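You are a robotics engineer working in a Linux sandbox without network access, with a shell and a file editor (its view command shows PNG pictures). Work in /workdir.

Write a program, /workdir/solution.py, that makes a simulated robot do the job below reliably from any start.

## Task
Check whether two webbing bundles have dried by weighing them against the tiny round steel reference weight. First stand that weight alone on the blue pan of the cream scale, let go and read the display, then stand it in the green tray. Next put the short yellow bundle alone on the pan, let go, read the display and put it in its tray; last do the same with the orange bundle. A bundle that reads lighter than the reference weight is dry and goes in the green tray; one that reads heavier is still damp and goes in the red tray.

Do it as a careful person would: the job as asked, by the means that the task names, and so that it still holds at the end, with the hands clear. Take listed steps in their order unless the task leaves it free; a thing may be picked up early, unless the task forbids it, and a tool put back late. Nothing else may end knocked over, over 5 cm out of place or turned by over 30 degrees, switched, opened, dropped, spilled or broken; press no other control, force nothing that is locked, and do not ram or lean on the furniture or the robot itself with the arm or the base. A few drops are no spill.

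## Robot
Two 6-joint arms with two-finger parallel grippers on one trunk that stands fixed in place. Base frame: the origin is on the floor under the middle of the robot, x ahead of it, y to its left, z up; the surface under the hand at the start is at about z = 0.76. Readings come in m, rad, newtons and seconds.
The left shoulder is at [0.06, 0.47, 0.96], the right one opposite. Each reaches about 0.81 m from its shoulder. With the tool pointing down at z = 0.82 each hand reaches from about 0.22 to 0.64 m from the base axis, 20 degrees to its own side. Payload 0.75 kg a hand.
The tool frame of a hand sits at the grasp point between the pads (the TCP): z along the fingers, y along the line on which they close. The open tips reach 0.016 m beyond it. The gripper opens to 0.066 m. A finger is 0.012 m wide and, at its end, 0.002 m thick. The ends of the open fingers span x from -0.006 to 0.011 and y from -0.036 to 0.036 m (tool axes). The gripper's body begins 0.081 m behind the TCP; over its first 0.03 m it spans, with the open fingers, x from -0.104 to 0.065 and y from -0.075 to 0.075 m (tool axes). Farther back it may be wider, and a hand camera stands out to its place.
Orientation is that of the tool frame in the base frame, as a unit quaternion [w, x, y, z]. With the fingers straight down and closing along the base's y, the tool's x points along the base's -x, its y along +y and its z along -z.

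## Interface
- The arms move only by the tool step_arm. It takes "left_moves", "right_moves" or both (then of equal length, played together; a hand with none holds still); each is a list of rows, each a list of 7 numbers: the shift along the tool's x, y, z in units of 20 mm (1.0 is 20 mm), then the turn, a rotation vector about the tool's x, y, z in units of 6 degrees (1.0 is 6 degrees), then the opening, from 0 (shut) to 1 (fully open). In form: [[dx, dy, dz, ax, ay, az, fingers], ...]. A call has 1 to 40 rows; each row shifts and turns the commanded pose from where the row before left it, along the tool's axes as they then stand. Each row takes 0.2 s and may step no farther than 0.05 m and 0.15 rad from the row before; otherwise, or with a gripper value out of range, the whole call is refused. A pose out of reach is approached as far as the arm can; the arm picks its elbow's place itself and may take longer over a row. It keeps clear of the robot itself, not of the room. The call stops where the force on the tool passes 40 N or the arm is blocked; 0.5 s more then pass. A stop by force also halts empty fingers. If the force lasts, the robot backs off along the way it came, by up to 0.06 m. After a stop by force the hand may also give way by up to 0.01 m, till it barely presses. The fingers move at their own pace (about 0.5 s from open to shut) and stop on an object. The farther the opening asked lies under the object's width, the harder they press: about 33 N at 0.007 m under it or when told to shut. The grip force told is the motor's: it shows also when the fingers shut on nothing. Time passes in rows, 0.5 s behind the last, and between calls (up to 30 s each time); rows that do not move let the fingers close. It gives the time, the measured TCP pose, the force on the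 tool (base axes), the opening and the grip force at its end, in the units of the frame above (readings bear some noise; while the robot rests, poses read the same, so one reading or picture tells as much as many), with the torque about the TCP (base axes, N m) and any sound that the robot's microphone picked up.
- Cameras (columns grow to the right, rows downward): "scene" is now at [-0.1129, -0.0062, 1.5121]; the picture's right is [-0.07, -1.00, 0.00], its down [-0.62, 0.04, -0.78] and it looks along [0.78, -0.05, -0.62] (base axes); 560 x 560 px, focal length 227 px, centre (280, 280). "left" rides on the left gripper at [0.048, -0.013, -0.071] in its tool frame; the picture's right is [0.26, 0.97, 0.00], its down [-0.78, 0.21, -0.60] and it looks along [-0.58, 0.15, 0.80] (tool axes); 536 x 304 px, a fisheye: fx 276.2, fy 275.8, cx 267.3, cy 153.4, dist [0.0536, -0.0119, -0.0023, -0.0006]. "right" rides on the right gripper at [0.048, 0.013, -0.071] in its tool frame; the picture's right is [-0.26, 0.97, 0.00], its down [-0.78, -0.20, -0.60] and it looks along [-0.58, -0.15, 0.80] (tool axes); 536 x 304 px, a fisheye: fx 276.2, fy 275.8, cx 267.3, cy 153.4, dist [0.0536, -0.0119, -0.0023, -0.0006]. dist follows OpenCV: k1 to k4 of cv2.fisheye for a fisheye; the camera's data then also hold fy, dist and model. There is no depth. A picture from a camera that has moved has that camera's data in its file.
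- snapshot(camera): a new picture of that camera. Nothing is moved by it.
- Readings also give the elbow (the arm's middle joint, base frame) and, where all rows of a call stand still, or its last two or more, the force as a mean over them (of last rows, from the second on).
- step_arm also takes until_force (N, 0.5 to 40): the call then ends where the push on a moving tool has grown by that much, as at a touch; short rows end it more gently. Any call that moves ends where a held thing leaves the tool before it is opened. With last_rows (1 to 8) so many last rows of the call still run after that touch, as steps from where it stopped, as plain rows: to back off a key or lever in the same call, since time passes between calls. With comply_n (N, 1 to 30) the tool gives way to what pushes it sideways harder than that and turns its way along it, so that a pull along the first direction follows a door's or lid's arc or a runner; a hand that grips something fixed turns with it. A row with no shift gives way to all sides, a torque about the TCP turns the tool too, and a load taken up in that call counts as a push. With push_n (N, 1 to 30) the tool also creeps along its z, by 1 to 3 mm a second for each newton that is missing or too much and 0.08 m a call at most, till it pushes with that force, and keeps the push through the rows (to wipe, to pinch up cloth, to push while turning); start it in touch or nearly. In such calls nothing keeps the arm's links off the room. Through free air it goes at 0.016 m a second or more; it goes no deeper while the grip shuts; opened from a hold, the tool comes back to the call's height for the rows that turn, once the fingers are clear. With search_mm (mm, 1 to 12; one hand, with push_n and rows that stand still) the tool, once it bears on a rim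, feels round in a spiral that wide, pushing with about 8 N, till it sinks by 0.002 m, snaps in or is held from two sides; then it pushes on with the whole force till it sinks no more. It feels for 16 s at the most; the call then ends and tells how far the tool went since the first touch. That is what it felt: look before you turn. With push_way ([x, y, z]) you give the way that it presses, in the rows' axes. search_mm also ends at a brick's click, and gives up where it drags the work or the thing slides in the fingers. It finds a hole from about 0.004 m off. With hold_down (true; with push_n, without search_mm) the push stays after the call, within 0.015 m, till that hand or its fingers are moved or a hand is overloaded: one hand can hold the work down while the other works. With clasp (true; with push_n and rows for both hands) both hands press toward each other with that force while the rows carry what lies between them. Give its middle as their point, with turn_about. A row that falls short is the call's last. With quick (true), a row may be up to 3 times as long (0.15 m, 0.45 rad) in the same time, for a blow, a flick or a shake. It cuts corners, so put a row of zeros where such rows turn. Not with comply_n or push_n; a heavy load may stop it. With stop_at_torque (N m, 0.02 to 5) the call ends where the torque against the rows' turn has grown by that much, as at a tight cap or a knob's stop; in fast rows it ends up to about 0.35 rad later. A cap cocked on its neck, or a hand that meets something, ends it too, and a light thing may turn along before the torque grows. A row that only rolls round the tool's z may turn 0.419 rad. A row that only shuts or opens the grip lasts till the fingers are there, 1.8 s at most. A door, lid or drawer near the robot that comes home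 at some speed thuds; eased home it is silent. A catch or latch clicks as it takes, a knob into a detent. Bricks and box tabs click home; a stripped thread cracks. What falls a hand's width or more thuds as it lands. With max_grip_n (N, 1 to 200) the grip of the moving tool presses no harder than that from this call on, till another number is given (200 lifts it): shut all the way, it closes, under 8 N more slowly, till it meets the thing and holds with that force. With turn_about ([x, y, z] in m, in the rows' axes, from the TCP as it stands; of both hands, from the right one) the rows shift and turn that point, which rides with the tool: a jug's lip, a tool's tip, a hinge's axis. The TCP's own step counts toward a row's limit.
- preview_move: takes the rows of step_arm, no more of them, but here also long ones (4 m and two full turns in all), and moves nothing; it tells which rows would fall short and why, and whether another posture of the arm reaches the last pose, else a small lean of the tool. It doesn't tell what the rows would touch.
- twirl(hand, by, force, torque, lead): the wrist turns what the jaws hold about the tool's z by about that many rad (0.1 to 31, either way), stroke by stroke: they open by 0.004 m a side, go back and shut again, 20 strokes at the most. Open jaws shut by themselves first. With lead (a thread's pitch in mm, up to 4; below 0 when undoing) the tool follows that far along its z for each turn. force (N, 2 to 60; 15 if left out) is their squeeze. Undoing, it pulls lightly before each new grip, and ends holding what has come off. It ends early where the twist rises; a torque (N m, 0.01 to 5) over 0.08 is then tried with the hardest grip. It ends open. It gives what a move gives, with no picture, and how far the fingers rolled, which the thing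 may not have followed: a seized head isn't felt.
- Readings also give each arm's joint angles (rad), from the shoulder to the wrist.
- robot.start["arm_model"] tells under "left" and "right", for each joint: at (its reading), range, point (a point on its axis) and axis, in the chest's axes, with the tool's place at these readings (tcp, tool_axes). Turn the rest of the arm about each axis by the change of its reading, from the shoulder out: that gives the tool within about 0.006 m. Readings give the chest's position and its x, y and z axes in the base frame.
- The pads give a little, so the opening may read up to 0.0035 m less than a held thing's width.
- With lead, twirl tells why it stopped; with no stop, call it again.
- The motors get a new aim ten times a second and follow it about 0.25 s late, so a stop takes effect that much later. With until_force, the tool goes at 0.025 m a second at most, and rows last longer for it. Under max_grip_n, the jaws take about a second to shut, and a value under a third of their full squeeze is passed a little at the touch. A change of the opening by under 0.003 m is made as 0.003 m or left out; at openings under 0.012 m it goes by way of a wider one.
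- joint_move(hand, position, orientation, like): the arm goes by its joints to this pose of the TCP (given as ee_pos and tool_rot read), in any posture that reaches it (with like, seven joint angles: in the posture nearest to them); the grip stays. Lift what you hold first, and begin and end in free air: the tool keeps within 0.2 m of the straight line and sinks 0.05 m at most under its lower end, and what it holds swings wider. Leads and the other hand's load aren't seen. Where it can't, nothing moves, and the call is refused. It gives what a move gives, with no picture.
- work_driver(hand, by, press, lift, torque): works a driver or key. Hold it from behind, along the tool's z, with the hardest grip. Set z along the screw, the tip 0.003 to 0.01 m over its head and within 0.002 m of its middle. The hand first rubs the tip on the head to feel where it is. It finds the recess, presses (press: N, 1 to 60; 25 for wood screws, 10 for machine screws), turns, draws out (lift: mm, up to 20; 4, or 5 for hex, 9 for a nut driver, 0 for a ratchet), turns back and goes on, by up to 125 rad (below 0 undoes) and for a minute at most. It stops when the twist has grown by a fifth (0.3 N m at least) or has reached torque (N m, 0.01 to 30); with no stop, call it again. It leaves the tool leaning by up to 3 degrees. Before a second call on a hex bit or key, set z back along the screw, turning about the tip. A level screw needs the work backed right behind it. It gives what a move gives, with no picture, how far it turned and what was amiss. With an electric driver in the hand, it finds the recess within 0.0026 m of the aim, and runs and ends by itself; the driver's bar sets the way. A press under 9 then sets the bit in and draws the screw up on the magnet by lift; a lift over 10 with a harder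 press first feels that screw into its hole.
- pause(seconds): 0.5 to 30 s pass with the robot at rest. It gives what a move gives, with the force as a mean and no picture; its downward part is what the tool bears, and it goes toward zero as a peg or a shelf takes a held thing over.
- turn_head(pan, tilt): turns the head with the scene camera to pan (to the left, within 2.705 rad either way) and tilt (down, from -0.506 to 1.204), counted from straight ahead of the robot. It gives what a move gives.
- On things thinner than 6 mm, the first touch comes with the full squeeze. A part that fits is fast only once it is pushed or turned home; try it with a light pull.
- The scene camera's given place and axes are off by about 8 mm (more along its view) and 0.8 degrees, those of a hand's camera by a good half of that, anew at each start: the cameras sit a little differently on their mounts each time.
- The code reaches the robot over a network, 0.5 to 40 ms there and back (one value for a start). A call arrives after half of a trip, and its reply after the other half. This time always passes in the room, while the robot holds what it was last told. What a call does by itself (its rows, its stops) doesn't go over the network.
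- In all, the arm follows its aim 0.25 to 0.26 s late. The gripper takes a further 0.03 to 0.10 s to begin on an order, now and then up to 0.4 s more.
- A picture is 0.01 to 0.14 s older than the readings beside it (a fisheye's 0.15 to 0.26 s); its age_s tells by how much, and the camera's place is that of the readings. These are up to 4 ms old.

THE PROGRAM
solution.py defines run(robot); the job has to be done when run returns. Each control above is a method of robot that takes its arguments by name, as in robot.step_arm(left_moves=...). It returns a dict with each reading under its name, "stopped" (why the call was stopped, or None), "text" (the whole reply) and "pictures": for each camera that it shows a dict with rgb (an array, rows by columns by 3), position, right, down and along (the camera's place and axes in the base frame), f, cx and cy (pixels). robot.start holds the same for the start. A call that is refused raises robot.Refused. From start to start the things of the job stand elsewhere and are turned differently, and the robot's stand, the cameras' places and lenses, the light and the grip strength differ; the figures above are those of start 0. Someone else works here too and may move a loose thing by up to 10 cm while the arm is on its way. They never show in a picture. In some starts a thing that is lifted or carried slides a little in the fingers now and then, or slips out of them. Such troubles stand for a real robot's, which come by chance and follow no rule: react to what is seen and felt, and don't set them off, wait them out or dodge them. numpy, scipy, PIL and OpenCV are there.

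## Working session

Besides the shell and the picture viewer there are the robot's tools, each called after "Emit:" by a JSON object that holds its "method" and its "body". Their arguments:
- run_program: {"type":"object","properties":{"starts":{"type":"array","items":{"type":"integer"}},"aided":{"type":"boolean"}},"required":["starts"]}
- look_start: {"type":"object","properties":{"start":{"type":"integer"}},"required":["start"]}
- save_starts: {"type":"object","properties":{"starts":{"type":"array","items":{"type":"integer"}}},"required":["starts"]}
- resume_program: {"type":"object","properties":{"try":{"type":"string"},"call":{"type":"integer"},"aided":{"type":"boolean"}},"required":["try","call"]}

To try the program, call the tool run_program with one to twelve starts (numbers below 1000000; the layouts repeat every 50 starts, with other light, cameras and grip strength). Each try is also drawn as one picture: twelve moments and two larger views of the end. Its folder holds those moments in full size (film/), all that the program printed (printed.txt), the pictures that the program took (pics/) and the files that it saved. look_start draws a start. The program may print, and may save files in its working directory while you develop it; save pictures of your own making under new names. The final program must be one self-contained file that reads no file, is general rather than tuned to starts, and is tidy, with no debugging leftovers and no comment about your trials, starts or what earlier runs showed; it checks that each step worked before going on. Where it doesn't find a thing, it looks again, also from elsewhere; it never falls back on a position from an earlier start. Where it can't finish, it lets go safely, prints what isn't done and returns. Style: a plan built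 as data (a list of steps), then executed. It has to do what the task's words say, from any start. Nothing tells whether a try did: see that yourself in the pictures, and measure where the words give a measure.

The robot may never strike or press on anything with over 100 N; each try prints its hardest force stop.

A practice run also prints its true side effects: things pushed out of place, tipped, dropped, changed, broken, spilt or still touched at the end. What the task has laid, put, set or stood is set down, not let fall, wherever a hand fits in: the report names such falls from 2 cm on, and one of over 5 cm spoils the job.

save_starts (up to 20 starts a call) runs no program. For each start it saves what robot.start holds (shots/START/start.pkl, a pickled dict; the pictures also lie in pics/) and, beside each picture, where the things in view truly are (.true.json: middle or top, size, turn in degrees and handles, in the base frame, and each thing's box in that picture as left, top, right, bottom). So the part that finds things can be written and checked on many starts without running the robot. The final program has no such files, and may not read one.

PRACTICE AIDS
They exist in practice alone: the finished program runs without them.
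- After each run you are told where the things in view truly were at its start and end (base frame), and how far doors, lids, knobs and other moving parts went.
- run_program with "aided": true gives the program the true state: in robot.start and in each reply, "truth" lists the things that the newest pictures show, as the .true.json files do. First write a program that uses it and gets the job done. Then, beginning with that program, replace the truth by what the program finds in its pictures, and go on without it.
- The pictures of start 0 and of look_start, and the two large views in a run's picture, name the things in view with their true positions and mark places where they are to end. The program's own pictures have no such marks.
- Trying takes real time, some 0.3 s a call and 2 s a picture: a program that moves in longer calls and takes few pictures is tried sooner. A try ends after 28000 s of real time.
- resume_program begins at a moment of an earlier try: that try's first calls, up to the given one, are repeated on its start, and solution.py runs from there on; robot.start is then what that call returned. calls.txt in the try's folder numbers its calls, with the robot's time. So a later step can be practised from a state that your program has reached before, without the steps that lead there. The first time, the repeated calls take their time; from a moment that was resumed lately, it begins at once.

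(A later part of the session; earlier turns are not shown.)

```bash
cd /workdir && ls && wc -l src/*.py main.py && cat build.sh && cat dev_solution.py devlog.py
```

```text
__pycache__
an1.py
an2.py
an3.py
bc.py
build.sh
cal1.py
cal2.py
cal3.py
col.py
col2.py
col3.py
d1.py
dev.py
dev_solution.py
devlog.py
e1.py
e2.py
e3.py
e4.py
e5.py
ed1.py
fing.py
fr.py
lib0.py
m1.py
m2.py
m3.py
m4.py
m5.py
m6.py
main.py
meas.py
mont.py
pics
pnp0.py
raw.py
runs
shots
show.py
solution.py
src
src_ctx4
src_ctx5
start0
t_band.py
t_grip.py
t_lie.py
t_plan.py
t_see.py
t_spots.py
t_wide.py
tab.py
v
v_spots.py
vis0.py
wc.py
wprof.py
ws.py
wt.py
   111 src/a_head.py
   109 src/b_geom.py
   204 src/c_pic.py
   154 src/d_belief.py
   371 src/e_see.py
   242 src/f_plan.py
    77 src/g_arm.py
   454 src/h_job.py
  1722 main.py
  3444 total
#!/bin/sh
cd /workdir && cat src/[a-z]_*.py > main.py
import sys
sys.path.insert(0, '/workdir')
import devlog
def run(robot):
    devlog.run(robot)
import main, pickle, copy, time, traceback, numpy as np
from main import *
np.set_printoptions(suppress=True,precision=3,linewidth=200)
import builtins,os
OUT=[None]
def print(*a): builtins.print(*a,file=OUT[0],flush=True) if OUT[0] else builtins.print(*a)
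def descr(T):
    x=-T[:3,0]; h=np.arctan2(x[1],x[0]); l=(turn('z',-h)@T)[:3,2]
    return '%s h%.0f t%.0f r%.0f'%(T[:3,3],np.degrees(h),np.degrees(np.arctan2(l[0],-l[2])),np.degrees(np.arcsin(T[2,1])))
def bare(p):
    q=copy.copy(p); q.__dict__={k:v for k,v in p.__dict__.items() if k not in('smooth','hsv','_gradients','edge_field')}; return q
def I(v): return '['+' '.join('%.1f'%x for x in v)+']'
class Spy:
    def __init__(s,r): s.r=r; s.n=0; s.last=r.start; s.truth=r.start.get('truth'); s.reading=r.start; s.moves=[]
    def __getattr__(s,k):
        f=getattr(s.r,k)
        if k in('start','Refused'): return f
        def g(**kw):
            s.n+=1; out=f(**kw); s.last=out
            if 'left_ee_pos' in out: s.reading=out
            if k=='snapshot': s.truth=out.get('truth')
            if k in('step_arm','joint_move','pause'):
                s.moves.append((s.n,k,{a:b for a,b in out.items() if a not in('pictures','truth')}))
                extra=[l for l in out['text'].split('\n') if any(w in l.lower() for w in('sound','heard','thud','reach','slid','slip'))]
                if out['stopped'] or extra: print('   !!',s.n,out['stopped'],extra)
            return out
        return g
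def true_of(T,n):
    for t in T or []:
        if n=='weight' and t['name']=='check weight' or t['name']=='webbing bundle' and n in BUNDLES and abs(t['size'][0]-SIZE[n][0])<1e-3 and t['size'][2]<.035: return t
def run(robot,job_class=None):
    OUT[0]=open('dev.txt','w'); main.print=lambda *a:(builtins.print(*a),print('>>',*a))[0]
    spy=Spy(robot); log=[]; J=main.Job
    def wrap(name,after=None,before=None):
        f=getattr(J,name); f=getattr(f,'orig',f)
        def g(self,*a,**k):
            c=before(self,*a,**k) if before else None
            try: r=f(self,*a,**k)
            except Setback: 
                if name in('move','travel'): after(self,None,c,*a,**k)
                raise
            if after: after(self,r,c,*a,**k)
            return r
        g.orig=f; setattr(J,name,g)
    def moved(tag):
        def f(self,r,c,goal,*a,**k):
            d=step_between(goal,self.tool); w=(self.tool[:3,3]-goal[:3,3])*1e3
            print(' #%d %s %s %s err %s rot %s F%s op%.1f'%(spy.n,self.hand[0],tag,descr(goal),I(w),I(np.degrees(d[3:])),I(spy.reading[self.hand+'_contact_force']),self.arm.opening*1e3))
        return f
    wrap('move',moved('move')); wrap('travel',moved('trav'))
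    def snapped(self,p,c,cam): log.append(dict(n=spy.n,p=bare(p),b0=self.belief.copy(),truth=spy.truth,held=self.held,name=None,ok=None,b=None,t=spy.reading['time']))
    wrap('snapshot',snapped)
    def pre(self,name,*a,**k):
        main.DEBUG.clear(); return (self.tool,self.belief.pose(name) if self.belief.knows(name) else np.eye(4),time.process_time())
    def looked(self,r,c,name,*a,**k):
        e=log[-1]; e.update(name=name,ok=r is not None,b=self.belief.copy()); P=self.belief.pose(name) if self.belief.knows(name) else np.eye(4); s=''
        if self.held==name: rel=step_between(c[1],P); P=self.tool@P
        else: rel=step_between(inverse(c[0])@c[1],inverse(self.tool)@P)
        t=true_of(spy.truth,name)
        if t: s='true-err %s z%.3f'%(I((placed(P,(SIZE[name]*[0,0,.5])[None])[0]-t['centre'])*1e3),t['centre'][2])+('' if name=='weight' else ' %.1f'%((np.degrees(np.arctan2(P[1,0],P[0,0]))-t['yaw']+90)%180-90))
        print(' #%d   look%d %s %s change %s %s %s %s %.1fs'%(spy.n,len(log)-1,name,'ok' if r else 'FAIL',I(rel[:3]*1e3),I(np.degrees(rel[3:])),s,main.DEBUG[-3:] or '',time.process_time()-c[2]))
    wrap('look',looked,pre)
    wrap('choose_grip',lambda self,g,c,name,*a: print(' grip',name,g.hand,descr(self.belief.pose(name)@g.tool),'op%.0f gap%.0f off%.0f C%.1f'%(g.opening*1e3,g.gap*1e3,g.tool[0,3]*1e3,g.cost),tuple(g.aim)))
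    def surveyed(self,r,c):
        print(' survey',{n:I(self.belief.pose(n)[:2,3]*1e3) for n in SIZE if self.belief.knows(n)},[(I((p[:2,3]-s[:2]/2)*1e3),I((p[:2,3]+s[:2]/2)*1e3)) for p,s in self.belief.clutter])
    wrap('survey',surveyed)
    wrap('let_go',lambda self,r,c,*a: print(' #%d let go'%spy.n,descr(self.tool),'thing',(self.tool@c)[:3,3],'tilt %.1f'%np.degrees(np.arccos(min(1,(self.tool@c)[2,2])))),lambda self,*a:self.belief.pose(self.held))
    wrap('feel_down',lambda self,r,c,*a: print(' #%d touch err %.1f F%s'%(spy.n,r*1e3,I(spy.reading[self.hand+'_contact_force']))))
    arm=[]; F=getattr(Arm.follow,'orig',Arm.follow)
    def follow(self,corners,speed,free=True):
        lag=self.lag.copy(); r=F(self,corners,speed,free); arm.append(dict(n=spy.n,hand=self.hand,corners=np.array(corners),speed=speed,free=free,lag=lag,command=self.command,joints=self.joints,opening=self.opening,stopped=r)); return r
    follow.orig=F; Arm.follow=follow
    try:
        if job_class: job_class(spy)
        else: main.run(spy)
    finally: pickle.dump(log,open('log.pkl','wb')); pickle.dump((arm,spy.moves),open('arm.pkl','wb')); builtins.print('calls',spy.n,'pictures',len(log),'time',spy.reading['time'])
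```

```bash
cd /workdir && cat src/a_head.py src/b_geom.py src/c_pic.py
```

```text
"""Weigh two webbing bundles against a steel reference weight and sort them into trays."""
import copy
from collections import Counter
from functools import cached_property
from itertools import islice, product
from typing import NamedTuple

import cv2
import numpy as np
from scipy.spatial.transform import Rotation

# Each step names a method of Job and gives its arguments.
PLAN = [
    ("survey",),
    ("put", "weight", "scale"),
    ("read", "weight"),
    ("put", "weight", "green"),
    ("put", "yellow", "scale"),
    ("read", "yellow"),
    ("sort", "yellow"),
    ("put", "orange", "scale"),
    ("read", "orange"),
    ("sort", "orange"),
    ("finish",),
]

# ------------------------------------------------------------------ what the things are like
# Metres and radians. A thing's frame lies in the middle of its underside, with z up.

TABLE_Z = 0.76
HANDS = ("left", "right")
TRAYS = ("green", "red")
BUNDLES = ("yellow", "orange")
LOADS = ("weight",) + BUNDLES
SIZE = {
    "weight": np.array([0.024, 0.024, 0.040]),
    "yellow": np.array([0.154, 0.040, 0.025]),
    "orange": np.array([0.190, 0.060, 0.030]),
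    "green": np.array([0.232, 0.252, 0.060]),
    "red": np.array([0.232, 0.252, 0.060]),
    "scale": np.array([0.380, 0.310, 0.104]),
}
# The coloured box that shows of a thing. A tray narrows downward; a bundle's white band stands out round its layers.
SHOWN = {"yellow": (0.153, 0.034, 0.024, 0.0015), "orange": (0.190, 0.054, 0.028, 0.002),
         "green": (0.238, 0.259, 0.060, 0.0015), "red": (0.238, 0.259, 0.060, 0.0015)}
BAND_LENGTH = 0.0265
TRAY_WALL, TRAY_FLOOR = 0.009, 0.004
# Crates stand behind the trays; other gear takes up the bench from this far beside the outer tray's middle.
CLUTTER_HEIGHT, FREE_BESIDE_TRAY = 0.12, 0.46
# The middle, from that tray, and the half size of the spare stretch of bench between the two.
SPARE_MIDDLE, SPARE_HALF = (-0.02, -0.29), np.array([0.135, 0.16])
PAN_MIDDLE, PAN_HALF = np.array([0.055, 0.0, 0.104]), np.array([0.133, 0.153])
LEVEL = {"scale": TABLE_Z + PAN_MIDDLE[2], "green": TABLE_Z + TRAY_FLOOR, "red": TABLE_Z + TRAY_FLOOR}
# Least and greatest x and y of the part of the bench that the hands can work on.
WORKSPACE = np.array([[0.24, -0.78], [0.76, 0.62]])
# Corners of the dark front panel and of the lit display, as the reader sees them, clockwise from top left.
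PANEL = np.array([[-107, 133, 88], [-107, -133, 88], [-189, -133, 43], [-189, 133, 43]]) / 1000
DISPLAY = np.array([[-130, 105, 75.7], [-130, -17, 75.7], [-163, -17, 57.5], [-163, 105, 57.5]]) / 1000
# Radius and height of the weight at its foot, the rim of its body, both ends of its neck, and its knob.
FOOT, RIM, COLLAR, NECK, KNOB = np.array([[12, 0], [12, 25], [4.2, 30], [4.2, 34], [8, 40]]) / 1000
# Hue, leeway of the hue (degrees) and least saturation (of 255).
COLOUR = {"green": (128, 26, 60), "red": (1, 11, 90), "orange": (21, 6.5, 95),
          "yellow": (46, 10, 85), "blue": (225, 20, 100)}
# The display's digits. Their pitch and the width of the " g" behind them are shares of the display's width.
DIGIT_PITCH, UNIT_WIDTH = 0.142, 0.234
DIGIT_ART = """
...++#+... ...+++.... ...+##+... ...+#++... .....+#+.. ..+++++++. ...++#+... +#######+. ...+##+... ...++++...
..######+. .+####+... .+######+. .+######+. ....+###.. .+#######. ..######+. +########. .+######+. .+######..
.###..+##. .##+##+... .##+..+##. +##+..###. ...+####.. .+#+...... .+##..+#+. ......+##. .##+..+##. .##+..###.
.##+...##. ....##+... ......+##. ......+##. ...##+##.. .##+...... .##+...... .....+##.. .##+..+##. +##...+##.
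.##....##+ ....##+... ......###. .....+##+. ..##..##.. .#######.. .##+++++.. .....##+.. .+##++##+. +##...+##+
.##....##+ ....##+... ....+###.. ...+###+.. .##...##.. .########. +########. ....##+... ..+#####.. .###.+###+
.##....##+ ....##.... ...+##+... ....++##+. +#+...##.. .......##+ +##+..+##+ ...+##.... .##+..+##. .+#######+
.##+...##. ....##.... ..+##+.... ......+##. #########+ .......### .##....##+ ...##+.... +##....##+ ......+##.
.##+..+##. ....##.... .###...... +##...+##+ +#+######+ .++....##+ .##+...##+ ..+##+.... +##....##+ ..+...+##.
.+##++##+. .++####++. +####++++. .###++###. .....+##.. .###++###. .+##++###. ..+##..... .###..###. .###++##+.
..+####+.. .########. +########. ..#####+.. ......##.. ..+#####.. ..+####+.. ..+##..... ..######.. ..+####...
"""

# ------------------------------------------------------------------ what the robot is like

SHOULDER = {"left": np.array([0.06, 0.47, 0.96]), "right": np.array([0.06, -0.47, 0.96])}
UPPER_ARM, FOREARM, WRIST_TO_TCP = np.array([0.06, 0.0, 0.3]), 0.3, 0.2
FULL_OPENING = 0.066
# Outline of an open finger as the hand camera sees it, in the tool frame.
FINGER_OUTLINE = np.array([[13.7, 45.9, -10], [8.4, 33, 17.6], [-2, 33, 17.6], [-16.2, 36.6, -25]]) / 1000
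# Cuts through a finger along the tool's z: z, least x, greatest x, thickness.
FINGER_CUTS = np.array([[17.6, -2, 8.5, 2], [0, -8, 12, 9], [-20, -15, 16, 17], [-40, -22, 22, 23],
                        [-55, -28, 28, 26], [-75, -30, 30, 26]]) / 1000
# Least and greatest corner of the gripper's rail, its camera, the bracket opposite and the wrist.
HAND_BLOCKS = np.array([[[-25, -75, -100], [25, 75, -75]], [[30, -35, -100], [65, 35, -70]],
                        [[-110, -35, -150], [-60, 35, -100]], [[-40, -40, -240], [40, 40, -100]]]) / 1000
PINCH = np.array([0.003, 0.0, 0.010])
LONGEST_REACH = 0.59
# How far the command has to lead each joint for it to move, backward and forward: with the wrist at its usual
# distance from the shoulder, and more for each metre beyond that.
JOINT_LAG = np.array([[-3, -42, -14, -3, -5, -3], [3, -4, 2, 3, 4, 4]]) / 1000
USUAL_REACH, LAG_BY_REACH = 0.4, np.array([[0, -75, 0, 0, 0, 0], [0, -35, 0, 0, 0, 0]]) / 1000
# Spread of the joints' errors at first, and what one radian of travel and one short move add to it.
JOINT_ERROR = np.array([25, 15, 25, 45, 40, 70]) / 1000
JOINT_DRIFT = np.array([25, 20, 25, 40, 40, 45]) / 1000
JOINT_PLAY = np.array([2, 2, 3, 5, 5, 7]) / 1000
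# The range in which each joint is at ease, and how far beyond it begins to be strained.
JOINT_EASE = np.array([[-1.4, -1.0, 1.05, -0.6, 0.8, -2.5], [1.4, 0.8, 2.3, 0.6, 1.75, 2.5]])
JOINT_GIVE = np.array([0.5, 0.3, 0.35, 0.8, 0.35, 0.22])
PARKED = {"left": (0.27, 0.42, 1.08), "right": (0.27, -0.42, 1.08)}
# How a hand camera looks at a thing: from how far, and at what angle above its axis.
GAZE = {"weight": (0.17, 0.2), "yellow": (0.23, 0.1), "orange": (0.26, 0.1), "scale": (0.2, 0.3)}
WIDE_GAZE, HAND_SIGHT = (0.28, 0.1), 0.36
# Metres a row.
BRISK, GENTLE = 0.022, 0.007


# ------------------------------------------------------------------ frames and kinematics

inverse = np.linalg.inv


def shift(x=0.0, y=0.0, z=0.0):
    """Frames that are only shifted; the arguments may be arrays."""
    frames = np.zeros(np.broadcast(x, y, z).shape + (4, 4)) + np.eye(4)
    frames[..., 0, 3], frames[..., 1, 3], frames[..., 2, 3] = x, y, z
    return frames


def turn(axis, angle):
    """Frames that are only turned about "x", "y" or "z"; the angle may be an array."""
    i, j = {"x": (1, 2), "y": (2, 0), "z": (0, 1)}[axis]
    frames = np.zeros(np.shape(angle) + (4, 4)) + np.eye(4)
    frames[..., i, i] = frames[..., j, j] = np.cos(angle)
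    frames[..., j, i], frames[..., i, j] = np.sin(angle), -np.sin(angle)
    return frames


def frame(position, axes):
    result = shift(*position)
    result[:3, :3] = axes
    return result


def nudge(step):
    """The frame reached by a shift and a rotation vector."""
    return frame(step[:3], cv2.Rodrigues(np.array(step[3:], float))[0])


def step_between(a, b):
    """The shift and rotation vector, in the axes of frame a, that lead to frame b."""
    step = inverse(a) @ b
    return np.r_[step[:3, 3], Rotation.from_matrix(step[:3, :3]).as_rotvec()]


def placed(frames, points):
    return points @ np.swapaxes(frames[..., :3, :3], -1, -2) + frames[..., None, :3, 3]


def unit(vectors):
    return vectors / np.maximum(np.linalg.norm(vectors, axis=-1, keepdims=True), 1e-12)


def grid(*axes):
    return np.stack(np.meshgrid(*axes, indexing="ij"), -1).reshape(-1, len(axes))


def span(half, step):
    """Evenly spaced values from -half to half, with zero among them."""
    return np.linspace(-half, half, 2 * int(np.ceil(half / step)) + 1)


def in_workspace(points):
    return np.all((points[..., :2] > WORKSPACE[0]) & (points[..., :2] < WORKSPACE[1]), axis=-1)


def pointing(heading, tilt):
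    """Tool orientation that points down, with the tips leaning by tilt toward the heading."""
    return turn("z", heading) @ turn("y", np.pi - tilt)


def forward(hand, joints):
    """Tool frames for joint angles. Both arms count their angles the way the right one does."""
    q = np.moveaxis(joints, -1, 0)
    elbow = shift(*SHOULDER[hand]) @ turn("z", q[0]) @ turn("y", q[1]) @ shift(*UPPER_ARM)
    wrist = elbow @ turn("y", q[2]) @ shift(z=FOREARM)
    return wrist @ turn("z", q[3]) @ turn("y", q[4]) @ turn("z", q[5]) @ shift(z=WRIST_TO_TCP)


def joints_for(hand, tools):
    """Joint angles for tool frames; the elbow is straight where they are out of reach."""
    x, y, z = np.moveaxis(tools[..., :3, 3] - WRIST_TO_TCP * tools[..., :3, 2] - SHOULDER[hand], -1, 0)
    upper, crook = np.linalg.norm(UPPER_ARM), np.arctan2(UPPER_ARM[0], UPPER_ARM[2])
    bend = np.arccos(np.clip((x * x + y * y + z * z - upper ** 2 - FOREARM ** 2) / (2 * upper * FOREARM), -1, 1))
    waist = np.arctan2(y, x)
    lean = np.arctan2(np.hypot(x, y), z) - np.arctan2(FOREARM * np.sin(bend), upper + FOREARM * np.cos(bend))
    rest = turn("y", -lean - bend) @ turn("z", -waist) @ tools
    return np.stack([waist, lean - crook, bend + crook, np.arctan2(rest[..., 1, 2], rest[..., 0, 2]),
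                     np.arccos(np.clip(rest[..., 2, 2], -1, 1)), np.arctan2(rest[..., 2, 1], -rest[..., 2, 0])], -1)


def box_edges(low, high, step=0.012):
    """Points along the twelve edges of a box."""
    points = grid(*(np.linspace(a, b, 2 + int((b - a) / step)) for a, b in zip(low, high)))
    return points[(np.isclose(points, low) | np.isclose(points, high)).sum(1) >= 2]


def bounds(size):
    return size * [-0.5, -0.5, 0], size * [0.5, 0.5, 1]


def middle_of(name, poses):
    return placed(poses, SIZE[name][None] * [0, 0, 0.5])[..., 0, :]


# A thing's frame over the spot where it rests. On its side, the weight has its knob toward +x and its own x upward.
UPRIGHT, TOPPLED = np.eye(4), shift(-RIM[1] / 2, 0, RIM[0]) @ turn("y", np.pi / 2) @ turn("z", np.pi)


def finger_points(opening, side):
    """Points along the edges of one finger, in the tool frame."""
    z = np.linspace(FINGER_CUTS[0, 0], FINGER_CUTS[-1, 0], 16)
    low, high, thickness = (np.interp(-z, -FINGER_CUTS[:, 0], FINGER_CUTS[:, k]) for k in (1, 2, 3))
    return np.vstack([np.c_[x, side * (opening / 2 + y), z] for x in (low, high) for y in (0 * z, thickness)])


# ------------------------------------------------------------------ pictures

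class Picture:
    """One picture with its lens, and the posture of the arm that took it."""

    def __init__(self, camera, data, joints=None, opening=None):
        self.camera, self.joints, self.opening = camera, joints, opening
        self.rgb = np.ascontiguousarray(data["rgb"], np.uint8)
        axes = Rotation.from_matrix(np.array([data["right"], data["down"], data["along"]]).T).as_matrix()
        self.given_pose = frame(data["position"], axes)
        self.focal = np.array([data["f"], data.get("fy", data["f"])])
        self.centre = np.array([data["cx"], data["cy"]])
        self.bulge = np.r_[np.array(data["dist"])[::-1], 1.0] if data.get("model") == "fisheye" else None
        self.size = np.array(self.rgb.shape[1::-1])

    def project(self, points):
        """Pixels of points in the camera's frame."""
        if self.bulge is None:
            return self.centre + self.focal * points[..., :2] / np.maximum(points[..., 2:], 1e-6)
        radius = np.maximum(np.linalg.norm(points[..., :2], axis=-1, keepdims=True), 1e-9)
        angle = np.minimum(np.arctan2(radius, points[..., 2:]), 1.5)
        return self.centre + self.focal * points[..., :2] * angle * np.polyval(self.bulge, angle ** 2) / radius

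    def rays(self, pixels):
        """Unit directions of pixels in the camera's frame."""
        flat = (pixels - self.centre) / self.focal
        if self.bulge is None:
            return unit(np.c_[flat, np.ones(len(flat))])
        angle = radius = np.linalg.norm(flat, axis=1)
        for _ in range(6):
            angle = radius / np.polyval(self.bulge, angle ** 2)
        return np.c_[unit(flat) * np.sin(angle)[:, None], np.cos(angle)]

    def shows(self, pixels, margin=2):
        return np.all((pixels >= margin) & (pixels <= self.size - 1 - margin), axis=-1)

    @staticmethod
    def sample(image, pixels):
        """Values of an image at a table (rows by columns by 2) of pixels; zero outside."""
        pixels = np.clip(pixels, -9, 9999).astype(np.float32)
        return cv2.remap(image, pixels[..., 0], pixels[..., 1], cv2.INTER_LINEAR)

    @cached_property
    def smooth(self):
        return cv2.GaussianBlur(self.rgb.astype(np.float32), (0, 0), 0.7)

    @cached_property
    def hsv(self):
        return cv2.cvtColor(self.smooth, cv2.COLOR_RGB2HSV) * np.float32([1, 255, 1])

    def coloured(self, name):
        """Mask of a colour, centred on the hue that its most vivid pixels have in this light."""
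        hue, leeway, least_saturation = COLOUR[name]
        off = (self.hsv[..., 0] - hue + 180) % 360 - 180
        strong = (self.hsv[..., 1] > least_saturation) & (self.hsv[..., 2] > 40)
        vividness = cv2.erode(np.ptp(self.smooth, axis=2) * (strong & (np.abs(off) < leeway)), np.ones((3, 3)))
        vivid = vividness > max(0.75 * vividness.max(), 80)
        if vivid.sum() > 20:
            off = off - np.median(off[vivid])
        return cv2.morphologyEx((strong & (np.abs(off) < leeway)).astype(np.uint8), cv2.MORPH_OPEN, np.ones((3, 3)))

    def hull(self, points, margin=0):
        """Mask of the convex hull of points in the camera's frame, grown by a margin in pixels."""
        mask = np.zeros(self.rgb.shape[:2], np.uint8)
        corners = cv2.convexHull(np.round(np.clip(self.project(points), -3000, 3000)).astype(np.int32))
        return cv2.dilate(cv2.fillConvexPoly(mask, corners, 1), np.ones((2 * margin + 1,) * 2)) > 0

    @cached_property
    def _gradients(self):
        """Colour gradients as a doubled-angle vector, their squared size, and the size that grain alone gives."""
        gx, gy = (cv2.Sobel(self.smooth, cv2.CV_32F, *order) / 8 for order in ((1, 0), (0, 1)))
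        xx, yy, xy = (gx * gx).sum(2), (gy * gy).sum(2), (gx * gy).sum(2)
        return np.dstack([xx - yy, 2 * xy]), xx + yy, float(np.sqrt(np.percentile(xx + yy, 30)))

    @property
    def grain(self):
        return max(self._gradients[2], 0.6)

    @cached_property
    def edge_field(self):
        """Direction of the edges as a doubled-angle vector whose length nears 1 on a clear edge."""
        doubled, power, _ = self._gradients
        return doubled / (power + (5 * self.grain) ** 2)[..., None]


class Outline:
    """Sharp edges of a thing, as points with a direction, in the thing's frame. They may fall into groups."""

    def __init__(self, points, directions, groups=0):
        self.points, self.directions, self.groups = points, unit(directions), groups + np.zeros(len(points), int)

    @classmethod
    def of_groups(cls, *parts):
        whole = sum(parts[1:], parts[0])
        return cls(whole.points, whole.directions, np.repeat(range(len(parts)), [len(part.points) for part in parts]))

    @classmethod
    def of_lines(cls, lines, spacing):
        points, directions = [], []
        for a, b in lines:
            count = max(4, round(np.linalg.norm(b - a) / spacing))
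            points += [a + (b - a) * (k + 0.5) / count for k in range(count)]
            directions += [b - a] * count
        return cls(np.array(points), np.array(directions))

    @classmethod
    def of_polygons(cls, polygons, spacing):
        return cls.of_lines([line for p in polygons for line in zip(p, np.roll(p, 1, axis=0))], spacing)

    @classmethod
    def of_ring(cls, ring, arc, count):
        """The part of a ring (radius, height) round the z axis that lies within an arc to either side of +x."""
        angles = arc * np.linspace(-0.95, 0.95, count)
        x, y = np.cos(angles), np.sin(angles)
        return cls(np.c_[ring[0] * x, ring[0] * y, ring[1] + 0 * x], np.c_[-y, x, 0 * x])

    @classmethod
    def of_streaks(cls, low, high, angles, count):
        """Lines that run from one ring to another, at these angles from +x."""
        angles, shares = grid(angles, (np.arange(count) + 0.5) / count).T
        a, b = (np.c_[radius * np.cos(angles), radius * np.sin(angles), z + 0 * angles] for radius, z in (low, high))
        return cls(a + (b - a) * shares[:, None], b - a)

    def __add__(self, other):
        return Outline(np.vstack([self.points, other.points]), np.vstack([self.directions, other.directions]))

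    def moved(self, pose):
        return Outline(placed(pose, self.points), self.directions @ pose[:3, :3].T, self.groups)

    def part(self, chosen):
        return Outline(self.points[chosen], self.directions[chosen], self.groups[chosen])

    def seen(self, picture, views):
        """Pixels and normals of the edges, for frames of the thing in the camera's frame."""
        pixels = picture.project(placed(views, self.points))
        along = unit(picture.project(placed(views, self.points + 1e-4 * self.directions)) - pixels)
        return pixels, along[..., ::-1] * [-1, 1]

    def match(self, picture, views):
        """For each of many views, how well the picture has every group of these edges: 0 by chance, 1 at best."""
        members, scores = self.groups[:, None] == np.unique(self.groups), []
        for batch in np.array_split(views, len(views) // 4000 + 1):
            pixels, normals = self.seen(picture, batch)
            field, (nx, ny) = picture.sample(picture.edge_field, pixels), np.moveaxis(normals, -1, 0)
            scores.append((field[..., 0] * (nx * nx - ny * ny) + field[..., 1] * 2 * nx * ny) @ members / members.sum(0))
        return np.exp(np.log(np.maximum(np.vstack(scores), 0.01)).mean(1))

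    def search(self, picture, views, *stages):
        """The best view and its match. Each stage tries its steps from the best views so far."""
        scores = self.match(picture, views)
        for steps in stages:
            views = (views[np.argsort(-scores)[:30], None] @ steps).reshape(-1, 4, 4)
            scores = self.match(picture, views)
        return views[np.argmax(scores)], scores.max()

    def misfit(self, picture, view, reach):
        """Pair the edges with those in the picture; gives their distances in pixels as a function of the view."""
        pixels, normals = self.seen(picture, view)
        offsets = span(reach, 0.2)
        probes = pixels[:, None] + offsets[:, None] * normals[:, None]
        contrast = np.linalg.norm(picture.sample(picture.smooth, probes + normals[:, None])
                                  - picture.sample(picture.smooth, probes - normals[:, None]), axis=-1)
        best = np.argmax(contrast * (1 - 0.3 * (offsets / reach) ** 2), axis=1)
        found = pixels + offsets[best, None] * normals
        clear = ((contrast.max(1) > 7 * picture.grain) & (np.abs(offsets[best]) < reach - 0.1)
                 & picture.shows(pixels, reach + 2))
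        points, found, normals = self.points[clear], found[clear], normals[clear]
        return lambda view: ((picture.project(placed(view, points)) - found) * normals).sum(1)


def outside_box(rays, view, corners):
    """Angles by which rays miss a box with these eight corners; negative for those that meet it."""
    seen = placed(view, corners)
    planes = unit(np.cross(seen[BOX_EDGES[:, 0]], seen[BOX_EDGES[:, 1]]))
    planes = np.vstack([planes, -planes])
    planes = planes[(planes @ seen.T).max(1) < 1e-9]
    return (rays @ planes.T).max(1) if len(planes) else np.ones(len(rays))


def box_corners(length, width, height, inset=0.0):
    """Corners of a box whose underside may be drawn in all round."""
    return np.array([[x * (length / 2 - inset * (1 - z)), y * (width / 2 - inset * (1 - z)), z * height]
                     for x, y, z in product((-1, 1), (-1, 1), (0, 1))])


BOX_EDGES = np.array([(k, k | bit) for k in range(8) for bit in (1, 2, 4) if not k & bit])
CORNERS = {name: box_corners(*shape) for name, shape in SHOWN.items()}
EDGES = {name: box_edges(*bounds(size)) for name, size in SIZE.items()}
FINGERS = Outline.of_lines([(a * [1, side, 1], b * [1, side, 1]) for side in (1, -1)
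                            for a, b in zip(FINGER_OUTLINE, FINGER_OUTLINE[1:])], 0.0025)
PAN = PAN_MIDDLE + np.array([[1, 1, 0], [1, -1, 0], [-1, -1, 0], [-1, 1, 0]]) * np.r_[PAN_HALF, 0]
SCALE_TOP = Outline.of_polygons([PAN, PANEL, DISPLAY], 0.02)
SCALE_FRONT = Outline.of_polygons([DISPLAY], 0.006)
# The weight for a viewer toward +x. Its polished faces mirror the room as streaks that run along them.
WEIGHT_RIMS = Outline.of_ring(KNOB, np.pi, 20) + Outline.of_ring(RIM, 1.9, 20)
WEIGHT_TOP = WEIGHT_RIMS + Outline.of_ring(FOOT, 1.2, 6) + Outline.of_streaks(RIM, COLLAR, np.linspace(-1.8, 1.8, 16), 1)
WEIGHT_SIDE = Outline.of_groups(
    Outline.of_ring(FOOT, 1.0, 10),
    Outline.of_ring(RIM, 1.2, 10) + Outline.of_ring(KNOB, 1.2, 6),
    Outline.of_streaks(FOOT, RIM, np.linspace(-0.9, 0.9, 10), 3),
    Outline.of_streaks(COLLAR, NECK, np.linspace(-1.4, 1.4, 5), 2) + Outline.of_streaks(NECK, KNOB, [-1.57, 1.57], 3))
WEIGHT_FLANK = Outline.of_streaks(FOOT + [0, 0.002], RIM - [0, 0.002], np.linspace(-1.1, 1.1, 23), 6).points
```

```bash
cd /workdir && cat src/d_belief.py src/g_arm.py
```

```text
# ------------------------------------------------------------------ what is known, and how well

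class Belief:
    """A Kalman filter over where things stand, how the cameras sit, and how far the joints are off their readings."""

    PARTS = HANDS + ("left camera", "right camera", "scene camera") + tuple(SIZE)
    SLOT = {name: np.arange(6 * k, 6 * k + 6) for k, name in enumerate(PARTS)}
    SETTLED = np.array([0.004, 0.004, 0.0004, 0.004, 0.004, 0.06])
    GLIMPSED = np.array([0.012, 0.012, 0.0004, 0.004, 0.004, 0.1])
    SHIFTED = np.array([0.05, 0.05, 0.0004, 0.004, 0.004, 0.5])
    CREEPING = np.array([0.0005, 0.0005, 0.0, 0.0, 0.0, 0.004])
    SLIDING = np.array([0.003, 0.003, 0.003, 0.05, 0.05, 0.05])

    def __init__(self):
        self.mean, self.covariance = np.zeros(6 * len(self.PARTS)), np.eye(6 * len(self.PARTS))
        self.base, self.holder, self.clutter = {}, {}, []
        for hand in HANDS:
            self.reset(hand, None, JOINT_ERROR)
        self.reset("scene camera", np.eye(4), [0.006, 0.006, 0.012, 0.012, 0.012, 0.012])

    def copy(self):
        return copy.deepcopy(self)

    def reset(self, name, pose, spread, holder=None):
        """Forget a part and start anew from a pose; that of a held thing is given in its holder's tool frame."""
        slot = self.SLOT[name]
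        self.base[name], self.holder[name], self.mean[slot] = pose, holder, 0
        self.covariance[slot], self.covariance[:, slot] = 0, 0
        self.loosen(name, spread)

    def loosen(self, name, spread):
        """Grow less sure of a part. The weight is round, so its turn about its own axis is left alone."""
        if name == "weight":
            spread = np.r_[spread[[2, 1, 0, 5, 4] if self.toppled(name) else slice(5)], 1e-5]
        self.covariance[self.SLOT[name], self.SLOT[name]] += np.square(spread)

    def supposing(self, name, pose, spread=SHIFTED):
        """The belief that a thing has come to rest near this pose, on the surface under it."""
        if name != "weight":
            spot, ahead, posture = pose[:3, 3], pose[:2, 0], UPRIGHT
        elif pose[2, 2] < 0.7:
            spot, ahead, posture = (pose @ shift(z=RIM[1] / 2))[:3, 3], pose[:2, 2], TOPPLED
        else:
            spot, ahead, posture = pose[:3, 3], (1, 0), UPRIGHT
        level = self.level(spot) if name in LOADS else TABLE_Z
        result = self.copy()
        result.reset(name, shift(*spot[:2], level) @ turn("z", np.arctan2(ahead[1], ahead[0])) @ posture, spread)
        return result

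    def forget(self, name):
        self.base.pop(name, None)

    def knows(self, name):
        return name in self.base

    def toppled(self, name):
        return bool(self.knows(name) and not self.holder[name] and self.base[name][2, 2] < 0.7)

    def pose(self, name, mean=None):
        return self.base[name] @ nudge((self.mean if mean is None else mean)[self.SLOT[name]])

    def joint_errors(self, hand):
        return self.mean[self.SLOT[hand]]

    def camera(self, picture, mean=None):
        """Frame of the camera that took a picture."""
        mean = self.mean if mean is None else mean
        pose = self.pose(picture.camera + " camera", mean)
        if picture.camera == "scene":
            return picture.given_pose @ pose
        return forward(picture.camera, picture.joints + mean[self.SLOT[picture.camera]]) @ pose

    def _rides_along(self, picture, name):
        return name == "fingers" or self.holder[name] == picture.camera

    def view(self, picture, name, mean=None):
        """Frame of a thing, or of the camera's own fingers, in the camera's frame."""
        pose = np.eye(4) if name == "fingers" else self.pose(name, mean)
        if self._rides_along(picture, name):
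            return inverse(self.pose(picture.camera + " camera", mean)) @ pose
        return inverse(self.camera(picture, mean)) @ pose

    def refined(self, picture, name, misfit, noise, tolerances):
        """The belief that best explains a misfit (pixels, as a function of the view), and what that costs.

        All pixels together count like a dozen independent ones with the given noise; those beyond
        the tolerance, which shrinks from round to round, count for little.
        """
        parts = [picture.camera + " camera"] + [name] * (name != "fingers")
        if picture.camera != "scene" and not self._rides_along(picture, name):
            parts.append(picture.camera)
        slots = np.concatenate([self.SLOT[part] for part in parts])
        gain = self.covariance[:, slots] @ inverse(np.linalg.cholesky(self.covariance[np.ix_(slots, slots)])).T
        z, identity, small = np.zeros(len(slots)), np.eye(len(slots)), 1e-5
        for tolerance in tolerances:
            mean = self.mean + gain @ z
            view = self.view(picture, name, mean)
            errors = misfit(view)
            by_view = np.array([misfit(view @ nudge(small * axis)) - errors for axis in np.eye(6)]).T / small
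            steps = inverse(view) @ [self.view(picture, name, mean + small * column) for column in gain.T] / small
            slopes = by_view @ steps[:, [0, 1, 2, 2, 0, 1], [3, 3, 3, 1, 2, 0]].T
            worth = min(1.0, 12 / max(len(errors), 1)) / noise ** 2
            weights = worth / (1 + (errors / tolerance) ** 2)
            curvature = identity + slopes.T @ (weights[:, None] * slopes)
            z = z - np.linalg.solve(curvature, z + slopes.T @ (weights * errors))
        result = self.copy()
        result.mean = self.mean + gain @ z
        result.covariance = self.covariance - gain @ (identity - inverse(curvature)) @ gain.T
        errors = misfit(result.view(picture, name))
        return result, z @ z + worth * tolerance ** 2 * np.log1p((errors / tolerance) ** 2).sum()

    def touched(self, hand, joints, height):
        """Learn from a touch that the tool, at these joint readings, truly has this height."""
        slot, small = self.SLOT[hand], 1e-5
        heights = forward(hand, joints + self.mean[slot] + small * np.eye(7, 6, -1))[:, 2, 3]
        slopes = (heights[1:] - heights[0]) / small
        link = self.covariance[:, slot] @ slopes
        gain = link / (slopes @ link[slot] + 0.003 ** 2)
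        self.mean = self.mean + gain * (height - heights[0])
        self.covariance = self.covariance - np.outer(gain, link)

    def on_level(self, picture, pixels, height):
        """Where the rays of pixels meet a level plane; far away for those that do not."""
        camera = self.camera(picture)
        rays = picture.rays(pixels) @ camera[:3, :3].T
        return camera[:3, 3] + rays * ((height - camera[2, 3]) / np.minimum(rays[:, 2], -1e-3))[:, None]

    def covers(self, place, points):
        """Whether points lie over the scale's pan or a tray."""
        if not self.knows(place):
            return np.zeros(np.shape(points)[:-1], bool)
        pose = self.pose(place)
        local = (points[..., :2] - pose[:2, 3]) @ pose[:2, :2]
        middle, half = (PAN_MIDDLE[:2], PAN_HALF) if place == "scale" else (0, SIZE[place][:2] / 2)
        return np.all(np.abs(local - middle) < half, axis=-1)

    def level(self, points):
        """Height of the surface that a thing rests on at these points."""
        return np.select([self.covers(place, points) for place in LEVEL], list(LEVEL.values()), TABLE_Z)

    def resting_at(self, picture, name, pixels, rise):
        """Where a thing may rest in plain sight if its part of this height shows at these pixels; and at which."""
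        eye, spots, indices = self.camera(picture)[:3, 3], [], []
        for level in {TABLE_Z, *LEVEL.values()}:
            points = self.on_level(picture, pixels, level + rise) - [0, 0, rise]
            near = picture.camera == "scene" or np.linalg.norm(points - eye, axis=1) < HAND_SIGHT
            indices.append(np.flatnonzero((self.level(points) == level) & in_workspace(points) & near))
            spots.append(points[indices[-1]])
        spots, indices = np.vstack(spots), np.concatenate(indices)
        sights = np.linspace(spots, spots + 0.16 * unit(eye - spots), 17, axis=1) + [0, 0, rise]
        plain = Room(self, without=(name, "table")).gap(sights, enough=0.0) > -0.008
        return spots[plain], indices[plain]


# ------------------------------------------------------------------ moving an arm

class Arm:
    """One arm, steered joint by joint so that each joint's friction can be allowed for. All angles are as read."""

    def __init__(self, robot, hand):
        self.robot, self.hand = robot, hand
        self.lag, self.fingers = JOINT_LAG.copy(), FULL_OPENING
        self._note(robot.start)
        self.command = self.joints

    def _note(self, reply):
        axes = Rotation.from_quat(np.roll(reply[self.hand + "_tool_rot"], -1)).as_matrix()
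        self.tool = frame(reply[self.hand + "_ee_pos"], axes)
        self.joints, self.opening = joints_for(self.hand, self.tool), reply[self.hand + "_opening"]

    def lead(self, joints, way=0.0):
        """How far the command has to lie off these joint angles, for joints that go backward (-1) to forward (1)."""
        wrist = (forward(self.hand, joints) @ shift(z=-WRIST_TO_TCP))[:3, 3] - SHOULDER[self.hand]
        backward, onward = self.lag + LAG_BY_REACH * (np.hypot(*wrist[:2]) - USUAL_REACH)
        return ((1 - way) * backward + (1 + way) * onward) / 2

    def jump(self, tool):
        """Go to a pose by the robot's own joint move, after which the command is known exactly."""
        orientation = np.roll(Rotation.from_matrix(tool[:3, :3]).as_quat(), 1)
        self._note(self.robot.joint_move(hand=self.hand, position=tool[:3, 3].tolist(), orientation=orientation.tolist()))
        self.command = joints_for(self.hand, tool)

    def _rows_needed(self, a, b, speed):
        step = step_between(forward(self.hand, a), forward(self.hand, b))
        return int(max(np.linalg.norm(step[:3]) / speed, np.abs(b - a).max() / (4 * speed),
                       np.linalg.norm(step[3:]) / (4 * speed))) + 1

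    def _send(self, commands, still=2):
        """Play joint commands as rows. Gives the reason if the arm stopped short."""
        path = [self.command]
        for command in commands:
            path += list(np.linspace(path[-1], command, self._rows_needed(path[-1], command, 0.033) + 1)[1:])
        tools = forward(self.hand, np.array(path + path[-1:] * still))
        units = np.repeat([0.02, np.radians(6)], 3)
        rows = [[*(step_between(a, b) / units).tolist(), float(self.fingers / FULL_OPENING)]
                for a, b in zip(tools, tools[1:])]
        for first in range(0, len(rows), 40):
            reply = self.robot.step_arm(**{self.hand + "_moves": rows[first:first + 40]})
            self._note(reply)
            stopped = reply["stopped"] or ("out of reach" if "out of reach" in reply["text"] else None)
            if stopped:
                self.command = self.joints
                return stopped
        self.command = path[-1]
        return None

    def follow(self, corners, speed, free=True):
        """Move through joint postures, each joint led by its lag. In free air the lags are learnt on the way."""
        commands, lead, way = [], self.command - corners[0], np.zeros(6)
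        for a, b in zip(corners, corners[1:]):
            way = np.clip((b - a) / 0.001, -1, 1)
            if np.abs(self.lead(a, way) - lead).max() > 0.008:
                commands.append(a + self.lead(a, 0.85 * way))
            lead = self.lead(b, way)
            commands += list(np.linspace(a + self.lead(a, way), b + lead, self._rows_needed(a, b, speed) + 1)[1:])
        stopped = self._send(commands)
        short = corners[-1] - self.joints
        if free and not stopped and np.abs(short).max() < 0.02:
            self.lag += 0.6 * short * np.array([way == -1, way == 1])
            self.lag = np.sort(np.clip(self.lag, JOINT_LAG - 0.018, JOINT_LAG + 0.018), axis=0)
        return stopped

    def relax(self):
        """Stay in place and stop pushing."""
        return self._send([self.joints + self.lead(self.joints)], still=1)

    def set_fingers(self, opening):
        self.fingers = opening
        return self._send([], still=6)
```

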